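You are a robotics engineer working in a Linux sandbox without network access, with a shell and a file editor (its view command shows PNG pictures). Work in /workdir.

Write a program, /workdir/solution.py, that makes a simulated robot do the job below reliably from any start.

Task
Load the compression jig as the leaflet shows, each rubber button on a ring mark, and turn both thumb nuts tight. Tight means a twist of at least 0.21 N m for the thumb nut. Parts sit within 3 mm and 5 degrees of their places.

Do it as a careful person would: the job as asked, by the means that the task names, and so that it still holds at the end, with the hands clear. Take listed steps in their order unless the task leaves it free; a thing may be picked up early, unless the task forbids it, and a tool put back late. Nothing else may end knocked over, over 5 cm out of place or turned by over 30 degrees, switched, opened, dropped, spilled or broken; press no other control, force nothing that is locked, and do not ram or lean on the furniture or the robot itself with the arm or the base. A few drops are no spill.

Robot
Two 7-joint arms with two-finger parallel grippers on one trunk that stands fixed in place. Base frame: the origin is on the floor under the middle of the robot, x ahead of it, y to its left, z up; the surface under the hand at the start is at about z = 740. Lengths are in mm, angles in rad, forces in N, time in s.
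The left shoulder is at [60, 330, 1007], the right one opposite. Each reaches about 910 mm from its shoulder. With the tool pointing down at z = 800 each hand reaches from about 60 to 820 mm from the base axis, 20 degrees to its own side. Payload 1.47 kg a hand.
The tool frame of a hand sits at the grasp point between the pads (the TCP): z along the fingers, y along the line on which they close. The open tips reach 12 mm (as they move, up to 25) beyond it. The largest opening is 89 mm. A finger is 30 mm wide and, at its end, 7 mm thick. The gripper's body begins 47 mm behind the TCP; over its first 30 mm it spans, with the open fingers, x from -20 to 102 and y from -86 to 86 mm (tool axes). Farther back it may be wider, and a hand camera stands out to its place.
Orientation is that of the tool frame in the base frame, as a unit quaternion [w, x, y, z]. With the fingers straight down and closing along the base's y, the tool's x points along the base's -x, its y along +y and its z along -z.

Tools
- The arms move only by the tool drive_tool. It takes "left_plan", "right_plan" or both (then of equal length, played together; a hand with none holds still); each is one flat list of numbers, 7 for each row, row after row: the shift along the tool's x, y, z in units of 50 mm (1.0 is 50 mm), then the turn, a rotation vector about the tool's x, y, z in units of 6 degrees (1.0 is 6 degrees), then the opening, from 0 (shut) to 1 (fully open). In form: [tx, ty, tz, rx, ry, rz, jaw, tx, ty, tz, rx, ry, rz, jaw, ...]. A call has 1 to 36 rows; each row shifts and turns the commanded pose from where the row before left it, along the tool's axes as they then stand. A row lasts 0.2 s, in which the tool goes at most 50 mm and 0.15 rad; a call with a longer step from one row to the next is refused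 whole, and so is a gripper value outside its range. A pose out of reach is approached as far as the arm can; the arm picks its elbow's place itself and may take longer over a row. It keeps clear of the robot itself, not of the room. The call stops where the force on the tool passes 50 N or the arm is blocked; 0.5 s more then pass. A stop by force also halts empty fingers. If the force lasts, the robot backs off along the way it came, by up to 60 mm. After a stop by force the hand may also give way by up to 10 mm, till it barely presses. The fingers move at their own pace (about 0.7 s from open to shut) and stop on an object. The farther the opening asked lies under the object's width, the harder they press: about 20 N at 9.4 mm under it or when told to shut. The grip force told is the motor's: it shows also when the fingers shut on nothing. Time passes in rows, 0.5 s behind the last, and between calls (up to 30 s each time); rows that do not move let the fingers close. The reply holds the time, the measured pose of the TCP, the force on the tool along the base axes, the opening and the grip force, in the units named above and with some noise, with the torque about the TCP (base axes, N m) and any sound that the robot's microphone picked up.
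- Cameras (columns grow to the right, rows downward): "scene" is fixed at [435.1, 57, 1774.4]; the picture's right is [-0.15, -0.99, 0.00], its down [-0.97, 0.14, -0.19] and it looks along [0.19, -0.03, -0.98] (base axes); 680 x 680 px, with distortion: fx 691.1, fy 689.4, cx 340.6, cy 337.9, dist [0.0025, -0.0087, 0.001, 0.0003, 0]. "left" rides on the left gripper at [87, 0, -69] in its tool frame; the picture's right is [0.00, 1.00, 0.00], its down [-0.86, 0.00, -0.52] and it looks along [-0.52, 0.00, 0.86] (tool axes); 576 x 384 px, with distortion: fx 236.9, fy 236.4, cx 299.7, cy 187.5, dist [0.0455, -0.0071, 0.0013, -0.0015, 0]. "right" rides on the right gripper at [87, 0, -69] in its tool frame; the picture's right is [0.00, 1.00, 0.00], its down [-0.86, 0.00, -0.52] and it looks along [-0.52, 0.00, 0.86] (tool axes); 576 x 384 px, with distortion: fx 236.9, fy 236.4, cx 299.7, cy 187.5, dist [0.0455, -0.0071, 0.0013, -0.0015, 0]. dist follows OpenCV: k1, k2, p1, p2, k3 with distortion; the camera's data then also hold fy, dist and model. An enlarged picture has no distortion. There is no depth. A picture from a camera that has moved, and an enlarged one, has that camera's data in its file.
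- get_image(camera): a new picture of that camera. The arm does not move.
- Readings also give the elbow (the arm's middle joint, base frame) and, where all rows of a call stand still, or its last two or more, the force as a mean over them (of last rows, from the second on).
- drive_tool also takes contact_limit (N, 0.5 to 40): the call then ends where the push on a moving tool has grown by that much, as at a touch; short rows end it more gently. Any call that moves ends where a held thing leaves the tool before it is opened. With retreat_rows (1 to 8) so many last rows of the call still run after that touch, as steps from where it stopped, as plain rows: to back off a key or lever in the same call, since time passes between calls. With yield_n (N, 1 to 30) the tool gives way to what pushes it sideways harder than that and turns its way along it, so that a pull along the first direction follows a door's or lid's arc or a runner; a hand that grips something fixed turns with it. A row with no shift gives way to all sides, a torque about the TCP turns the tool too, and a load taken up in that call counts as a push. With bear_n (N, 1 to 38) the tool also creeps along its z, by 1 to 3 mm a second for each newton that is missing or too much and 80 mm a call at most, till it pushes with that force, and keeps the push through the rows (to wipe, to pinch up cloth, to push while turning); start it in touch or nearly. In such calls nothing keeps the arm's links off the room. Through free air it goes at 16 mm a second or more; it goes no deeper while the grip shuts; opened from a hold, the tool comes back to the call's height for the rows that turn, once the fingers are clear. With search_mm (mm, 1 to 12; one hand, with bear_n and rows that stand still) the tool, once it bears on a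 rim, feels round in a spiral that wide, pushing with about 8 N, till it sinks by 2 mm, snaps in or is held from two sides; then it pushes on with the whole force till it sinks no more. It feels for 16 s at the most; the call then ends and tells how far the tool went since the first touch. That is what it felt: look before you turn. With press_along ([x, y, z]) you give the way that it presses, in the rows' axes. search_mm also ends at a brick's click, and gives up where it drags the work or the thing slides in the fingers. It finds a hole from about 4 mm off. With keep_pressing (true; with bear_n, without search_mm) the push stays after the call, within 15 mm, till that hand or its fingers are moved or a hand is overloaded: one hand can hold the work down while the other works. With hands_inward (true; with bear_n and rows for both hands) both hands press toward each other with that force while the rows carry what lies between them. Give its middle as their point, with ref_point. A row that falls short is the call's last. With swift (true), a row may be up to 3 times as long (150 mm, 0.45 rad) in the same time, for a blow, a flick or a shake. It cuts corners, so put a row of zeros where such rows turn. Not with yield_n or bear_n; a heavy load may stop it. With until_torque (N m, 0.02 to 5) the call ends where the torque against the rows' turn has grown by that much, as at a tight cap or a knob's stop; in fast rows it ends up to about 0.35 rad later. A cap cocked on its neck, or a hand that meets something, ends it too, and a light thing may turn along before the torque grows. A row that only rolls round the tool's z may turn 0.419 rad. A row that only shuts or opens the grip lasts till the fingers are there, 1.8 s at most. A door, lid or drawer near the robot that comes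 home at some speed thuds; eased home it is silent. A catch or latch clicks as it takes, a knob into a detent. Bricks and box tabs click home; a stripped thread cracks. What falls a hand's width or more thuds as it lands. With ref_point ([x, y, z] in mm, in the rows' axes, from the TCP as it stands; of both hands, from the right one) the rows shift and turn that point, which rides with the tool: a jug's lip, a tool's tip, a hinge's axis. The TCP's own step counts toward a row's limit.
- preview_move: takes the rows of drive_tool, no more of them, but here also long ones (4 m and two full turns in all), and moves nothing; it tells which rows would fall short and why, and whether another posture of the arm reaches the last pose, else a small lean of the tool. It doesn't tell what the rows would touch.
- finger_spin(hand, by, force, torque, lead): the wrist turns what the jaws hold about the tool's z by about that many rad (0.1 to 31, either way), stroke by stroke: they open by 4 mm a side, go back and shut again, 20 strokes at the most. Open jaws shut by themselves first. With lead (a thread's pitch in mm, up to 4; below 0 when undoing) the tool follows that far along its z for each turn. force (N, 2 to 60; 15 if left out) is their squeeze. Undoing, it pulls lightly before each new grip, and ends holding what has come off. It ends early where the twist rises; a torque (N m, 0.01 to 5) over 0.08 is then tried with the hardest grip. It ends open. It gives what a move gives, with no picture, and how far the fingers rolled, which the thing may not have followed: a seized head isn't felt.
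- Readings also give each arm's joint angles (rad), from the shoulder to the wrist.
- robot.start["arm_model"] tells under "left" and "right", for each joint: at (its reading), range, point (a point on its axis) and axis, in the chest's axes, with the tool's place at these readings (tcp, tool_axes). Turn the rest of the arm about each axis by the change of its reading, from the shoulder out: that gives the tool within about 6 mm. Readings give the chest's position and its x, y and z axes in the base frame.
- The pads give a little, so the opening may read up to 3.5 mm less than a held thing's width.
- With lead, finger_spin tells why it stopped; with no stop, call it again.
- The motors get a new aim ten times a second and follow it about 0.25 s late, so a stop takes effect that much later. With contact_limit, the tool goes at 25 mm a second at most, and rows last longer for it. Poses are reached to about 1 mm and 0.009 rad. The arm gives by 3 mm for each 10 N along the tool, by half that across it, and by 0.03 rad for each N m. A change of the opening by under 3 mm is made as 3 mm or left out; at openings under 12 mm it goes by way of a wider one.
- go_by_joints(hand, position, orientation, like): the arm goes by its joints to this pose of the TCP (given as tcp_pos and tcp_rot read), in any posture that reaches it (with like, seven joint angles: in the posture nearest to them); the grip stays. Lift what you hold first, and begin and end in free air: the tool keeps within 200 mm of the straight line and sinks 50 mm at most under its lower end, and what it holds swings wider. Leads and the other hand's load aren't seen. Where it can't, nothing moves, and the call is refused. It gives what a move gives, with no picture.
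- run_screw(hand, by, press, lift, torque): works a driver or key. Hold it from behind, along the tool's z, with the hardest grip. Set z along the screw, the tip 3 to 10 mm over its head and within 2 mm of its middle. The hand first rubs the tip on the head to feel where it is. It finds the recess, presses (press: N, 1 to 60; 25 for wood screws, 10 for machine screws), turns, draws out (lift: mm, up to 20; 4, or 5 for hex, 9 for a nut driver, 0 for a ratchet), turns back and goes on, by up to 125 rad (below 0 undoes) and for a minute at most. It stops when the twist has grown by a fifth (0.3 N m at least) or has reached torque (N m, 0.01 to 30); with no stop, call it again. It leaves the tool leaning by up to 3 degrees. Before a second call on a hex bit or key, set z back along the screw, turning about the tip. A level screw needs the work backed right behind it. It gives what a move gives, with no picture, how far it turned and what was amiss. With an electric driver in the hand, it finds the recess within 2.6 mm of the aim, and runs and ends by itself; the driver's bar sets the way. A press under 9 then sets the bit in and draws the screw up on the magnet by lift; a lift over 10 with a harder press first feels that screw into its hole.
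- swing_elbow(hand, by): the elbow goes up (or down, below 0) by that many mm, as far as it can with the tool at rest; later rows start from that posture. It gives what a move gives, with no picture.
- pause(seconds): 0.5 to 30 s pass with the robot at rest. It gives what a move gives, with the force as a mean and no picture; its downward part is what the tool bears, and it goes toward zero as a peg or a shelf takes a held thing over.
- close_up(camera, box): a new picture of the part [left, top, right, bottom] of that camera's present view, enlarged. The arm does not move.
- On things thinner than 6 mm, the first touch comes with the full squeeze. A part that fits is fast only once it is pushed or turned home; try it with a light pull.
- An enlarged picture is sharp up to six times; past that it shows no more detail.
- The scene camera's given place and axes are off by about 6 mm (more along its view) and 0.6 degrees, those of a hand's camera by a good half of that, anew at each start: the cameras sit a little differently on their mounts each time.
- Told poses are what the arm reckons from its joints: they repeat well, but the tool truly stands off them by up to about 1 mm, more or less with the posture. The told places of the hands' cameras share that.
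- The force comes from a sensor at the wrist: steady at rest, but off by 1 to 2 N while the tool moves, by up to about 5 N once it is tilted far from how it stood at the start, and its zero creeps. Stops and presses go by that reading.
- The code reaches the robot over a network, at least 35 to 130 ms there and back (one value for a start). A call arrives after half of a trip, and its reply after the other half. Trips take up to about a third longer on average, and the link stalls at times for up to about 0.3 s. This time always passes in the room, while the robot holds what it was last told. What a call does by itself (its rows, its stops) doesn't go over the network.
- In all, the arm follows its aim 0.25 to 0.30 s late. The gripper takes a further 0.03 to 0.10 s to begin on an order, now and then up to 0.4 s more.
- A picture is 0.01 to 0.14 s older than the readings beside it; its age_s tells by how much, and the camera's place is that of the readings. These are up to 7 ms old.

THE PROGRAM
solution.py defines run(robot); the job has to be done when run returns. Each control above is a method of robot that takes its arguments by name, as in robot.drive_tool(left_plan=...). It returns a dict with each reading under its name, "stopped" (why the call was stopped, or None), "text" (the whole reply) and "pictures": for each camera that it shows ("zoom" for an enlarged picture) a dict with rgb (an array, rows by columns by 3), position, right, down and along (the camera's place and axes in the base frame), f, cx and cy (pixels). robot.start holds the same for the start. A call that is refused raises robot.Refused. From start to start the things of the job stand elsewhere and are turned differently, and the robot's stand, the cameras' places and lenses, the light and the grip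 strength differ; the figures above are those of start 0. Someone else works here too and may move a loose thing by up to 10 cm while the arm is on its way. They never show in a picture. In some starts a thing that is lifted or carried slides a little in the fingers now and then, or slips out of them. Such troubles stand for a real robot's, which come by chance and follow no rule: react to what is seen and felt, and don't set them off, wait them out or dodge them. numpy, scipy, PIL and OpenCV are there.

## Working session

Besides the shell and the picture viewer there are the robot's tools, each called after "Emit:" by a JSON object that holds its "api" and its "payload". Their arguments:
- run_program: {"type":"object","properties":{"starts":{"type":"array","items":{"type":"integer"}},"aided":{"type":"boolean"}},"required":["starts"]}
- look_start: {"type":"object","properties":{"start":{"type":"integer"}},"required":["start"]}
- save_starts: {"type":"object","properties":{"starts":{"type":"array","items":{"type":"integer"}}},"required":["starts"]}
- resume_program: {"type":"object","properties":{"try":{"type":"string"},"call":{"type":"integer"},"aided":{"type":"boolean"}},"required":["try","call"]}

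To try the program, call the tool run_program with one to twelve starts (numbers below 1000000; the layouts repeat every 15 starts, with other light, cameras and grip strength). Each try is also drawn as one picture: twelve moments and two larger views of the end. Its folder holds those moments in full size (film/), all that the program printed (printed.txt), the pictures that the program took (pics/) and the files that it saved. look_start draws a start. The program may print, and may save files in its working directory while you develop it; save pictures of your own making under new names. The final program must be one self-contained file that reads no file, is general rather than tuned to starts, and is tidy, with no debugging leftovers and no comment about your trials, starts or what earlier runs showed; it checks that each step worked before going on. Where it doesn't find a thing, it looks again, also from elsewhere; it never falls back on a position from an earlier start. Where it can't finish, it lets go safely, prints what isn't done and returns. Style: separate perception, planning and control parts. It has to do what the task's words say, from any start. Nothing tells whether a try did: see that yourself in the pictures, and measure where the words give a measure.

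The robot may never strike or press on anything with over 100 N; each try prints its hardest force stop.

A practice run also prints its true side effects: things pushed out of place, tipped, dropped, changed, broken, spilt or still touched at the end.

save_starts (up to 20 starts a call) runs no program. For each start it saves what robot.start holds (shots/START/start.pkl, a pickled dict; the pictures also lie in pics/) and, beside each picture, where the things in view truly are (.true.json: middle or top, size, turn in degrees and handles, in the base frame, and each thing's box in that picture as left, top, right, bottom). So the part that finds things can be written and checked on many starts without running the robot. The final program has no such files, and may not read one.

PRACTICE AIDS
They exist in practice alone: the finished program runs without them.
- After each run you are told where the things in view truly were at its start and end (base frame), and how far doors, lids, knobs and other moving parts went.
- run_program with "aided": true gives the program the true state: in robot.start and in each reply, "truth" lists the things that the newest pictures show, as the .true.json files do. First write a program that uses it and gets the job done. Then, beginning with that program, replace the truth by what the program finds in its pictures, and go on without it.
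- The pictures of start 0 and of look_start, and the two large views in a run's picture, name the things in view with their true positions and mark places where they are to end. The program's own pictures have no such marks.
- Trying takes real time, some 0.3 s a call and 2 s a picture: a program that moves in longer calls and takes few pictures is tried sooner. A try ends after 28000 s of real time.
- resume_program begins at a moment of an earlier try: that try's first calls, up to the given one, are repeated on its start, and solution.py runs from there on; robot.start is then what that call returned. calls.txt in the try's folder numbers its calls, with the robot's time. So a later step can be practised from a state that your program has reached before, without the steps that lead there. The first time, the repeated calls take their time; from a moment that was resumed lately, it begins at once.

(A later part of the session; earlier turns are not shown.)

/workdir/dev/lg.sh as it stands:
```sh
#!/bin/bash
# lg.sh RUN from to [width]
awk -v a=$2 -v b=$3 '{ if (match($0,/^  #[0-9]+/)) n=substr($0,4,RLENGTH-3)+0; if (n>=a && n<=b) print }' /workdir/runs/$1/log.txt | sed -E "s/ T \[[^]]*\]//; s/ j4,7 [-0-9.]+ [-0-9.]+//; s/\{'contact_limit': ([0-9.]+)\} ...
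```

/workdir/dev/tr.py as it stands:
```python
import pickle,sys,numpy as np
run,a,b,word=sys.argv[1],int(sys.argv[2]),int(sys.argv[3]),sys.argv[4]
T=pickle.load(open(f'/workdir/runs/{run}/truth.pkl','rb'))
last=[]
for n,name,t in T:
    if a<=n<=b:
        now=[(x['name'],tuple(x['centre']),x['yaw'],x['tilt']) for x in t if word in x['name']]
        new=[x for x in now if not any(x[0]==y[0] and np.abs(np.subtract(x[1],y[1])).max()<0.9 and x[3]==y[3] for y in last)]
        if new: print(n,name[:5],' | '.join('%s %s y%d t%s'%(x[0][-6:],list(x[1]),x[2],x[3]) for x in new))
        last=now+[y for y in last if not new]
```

```bash
cd /workdir; dev/lg.sh 022_start4032 186 300 130 | grep -E "jig|round_part red|find_round_parts red.*red|plan_|marks|Setback" | grep -v "0. 0. 0.\] q0.[0-9]*$ " | head -50; python dev/tr.py 022_start4032 186 300 button | grep 78[0-9].0 | cut -c1-150 | head -20
```

```text
 = round_part red [720.72 -0.18 789. ] [0.04 -0.01 0. ] q0.85
 = find_round_parts red(720,-39)0.97 red(721,-1)0.94 red(721,36)0.92
 = plan_filling r red(569,-35)>(719,-1) l16 h30/79 d0 r15.9/7.8
 = round_part red [569.1 -33.17 752.5 ] [0.1 0.03 0. ] q0.92
 = round_part red [714.37 -31.28 853.01] [-0.97 0.26 -1.69] q0.33
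 = marks [719.82 0.54 776.5 ] [2.11 -0.14 0. ] q1.00
 = jig [719.59 -1.62 756. ] 89.7 [-0.05 0.07 0. ] [0. 0. -0.] q0.77
 = marks [720.74 -2.79 792.92] [-1.16 -1.15 -4.08] [0. 0. 0.35] q0.21
 = find_round_parts red(721,0)0.98 red(720,-38)0.97 red(722,37)0.96 spa(720,-73)0.63 spa(720,70)0.60
 = round_part red [721.32 0.39 789. ] [0.32 -0.1 0. ] q0.93
 = round_part red [720.61 -38.15 789. ] [0.31 -0.14 0. ] q0.91
 = round_part red [721.55 37.01 789. ] [-0.14 0.13 0. ] q0.89
 = plan_aside l red(721,0)>(569,-35) l16 h-80/-40 d0 r8.4/14.4
 = round_part red [720.64 0.22 789. ] [-0.07 0.43 0. ] q0.85
 = find_round_parts red(720,-39)0.97 red(721,-1)0.94 red(721,36)0.91
 = plan_filling r red(569,-35)>(719,-1) l16 h30/79 d0 r15.9/7.8
 = round_part red [569.62 -35.03 752.5 ] [0.02 -0.03 0. ] q0.91
 = round_part red [714.23 -33.03 851.22] [-1.42 0.24 -2.88] q0.33
 = marks [719.71 0.56 776.5 ] [2.18 -0.1 0. ] q1.00
 = jig [719.9 -1.16 756. ] 89.7 [0.46 -0.3 0. ] [0. 0. 0.05] q0.75
 = marks [721.64 -2.23 793.36] [-1.06 -1.75 -3.64] [0. 0. 0.53] q0.22
 = find_round_parts red(721,1)0.98 red(721,-38)0.97 red(722,37)0.96 spa(720,-73)0.66 spa(721,70)0.57
 = round_part red [721.79 0.77 789. ] [0.49 -0.16 0. ] q0.93
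 = round_part red [720.9 -37.77 789. ] [-0.4 -0.21 0. ] q0.91
 = round_part red [722.14 37.33 789. ] [0.14 -0.01 0. ] q0.90
 = plan_aside l red(721,0)>(569,-35) l16 h-80/-40 d0 r8.2/14.4
 = round_part red [720.88 -0.25 789. ] [-0.31 0.18 0. ] q0.84
 = find_round_parts red(721,-39)0.96 red(721,-0)0.93 red(722,36)0.91
 = plan_aside l red(722,37)>(537,109) l12 h-70/-20 d0 r9.6/14.1
 = round_part red [721.14 37.19 789. ] [0.2 -0.14 0. ] q0.85
 = plan_filling r red(537,109)>(719,-1) l16 h40/69 d0 r15.5/9.8
 = round_part red [537.12 109.72 752.5 ] [0.12 0.12 0. ] q0.92
 = round_part red [708.52 -31.83 849.94] [-1.49 0.09 -2.56] q0.35
 = marks [720.04 0.51 776.5 ] [1.67 -0.14 0. ] [0. 0. 0.42] q1.00
 = plan_filling l red(569,-35)>(720,36) l12 h-40/-80 d0 r14.8/8.5
 = round_part red [568.77 -36.05 752.5 ] [-0.23 0.15 0. ] q0.91
 = round_part red [715.51 63.73 852.48] [-1.38 0.15 -1.52] q0.30
 = marks [719.16 -0.74 776.5 ] [0.42 0.74 0. ] q1.00
 = jig [719.52 -1.49 756. ] 89.7 [-0.33 0.38 0. ] [0. 0. -0.03] q0.74
 = marks [719.4 -1.75 796.62] [-0.25 0.12 -0.38] [0. 0. -0.19] q0.20
 = find_round_parts red(721,1)0.98 red(721,36)0.97 red(720,-38)0.96 spa(720,-73)0.62 spa(720,70)0.58
 = round_part red [721.12 0.91 789. ] [0.2 0.3 0. ] q0.93
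 = round_part red [720.96 35.99 789. ] [0.04 0.38 0. ] q0.90
 = round_part red [720.5 -38.12 789. ] [0.28 -0.22 0. ] q0.92
!! Setback: the red layer does not come right
 = jig [719.54 -0.12 756. ] 90.2 [1.37 -0.01 0. ] [0. 0. 0.47] q0.72
 = find_round_parts red(721,2)0.97 red(720,38)0.96 red(721,-37)0.95 spa(720,-72)0.60 spa(720,71)0.57
 = round_part red [721.14 2.24 789. ] [0.2 0.26 0. ] q0.92
 = round_part red [720.42 37.65 789. ] [0.18 -0.03 0. ] q0.92
 = round_part red [720.78 -37.08 789. ] [-0.15 0.14 0. ] q0.92
186 get_i button [719.0, 38.0, 762.0] y-13 t0 | button [719.0, 0.0, 762.0] y-1 t0 | button [719.0, -39.0, 762.0] y-134 t0 | button [721.0, 39.0, 783.0
205 drive button [721.0, 1.0, 785.0] y60 t0
206 drive button [720.0, 2.0, 783.0] y60 t0
231 drive button [721.0, 2.0, 785.0] y148 t0
232 drive button [720.0, 2.0, 783.0] y147 t0
241 drive button [721.0, 2.0, 783.0] y147 t0
267 drive button [719.0, 2.0, 786.0] y77 t0
268 drive button [720.0, 2.0, 783.0] y78 t0
280 drive button [720.0, 37.0, 784.0] y147 t0
281 drive button [720.0, 38.0, 783.0] y146 t0
```

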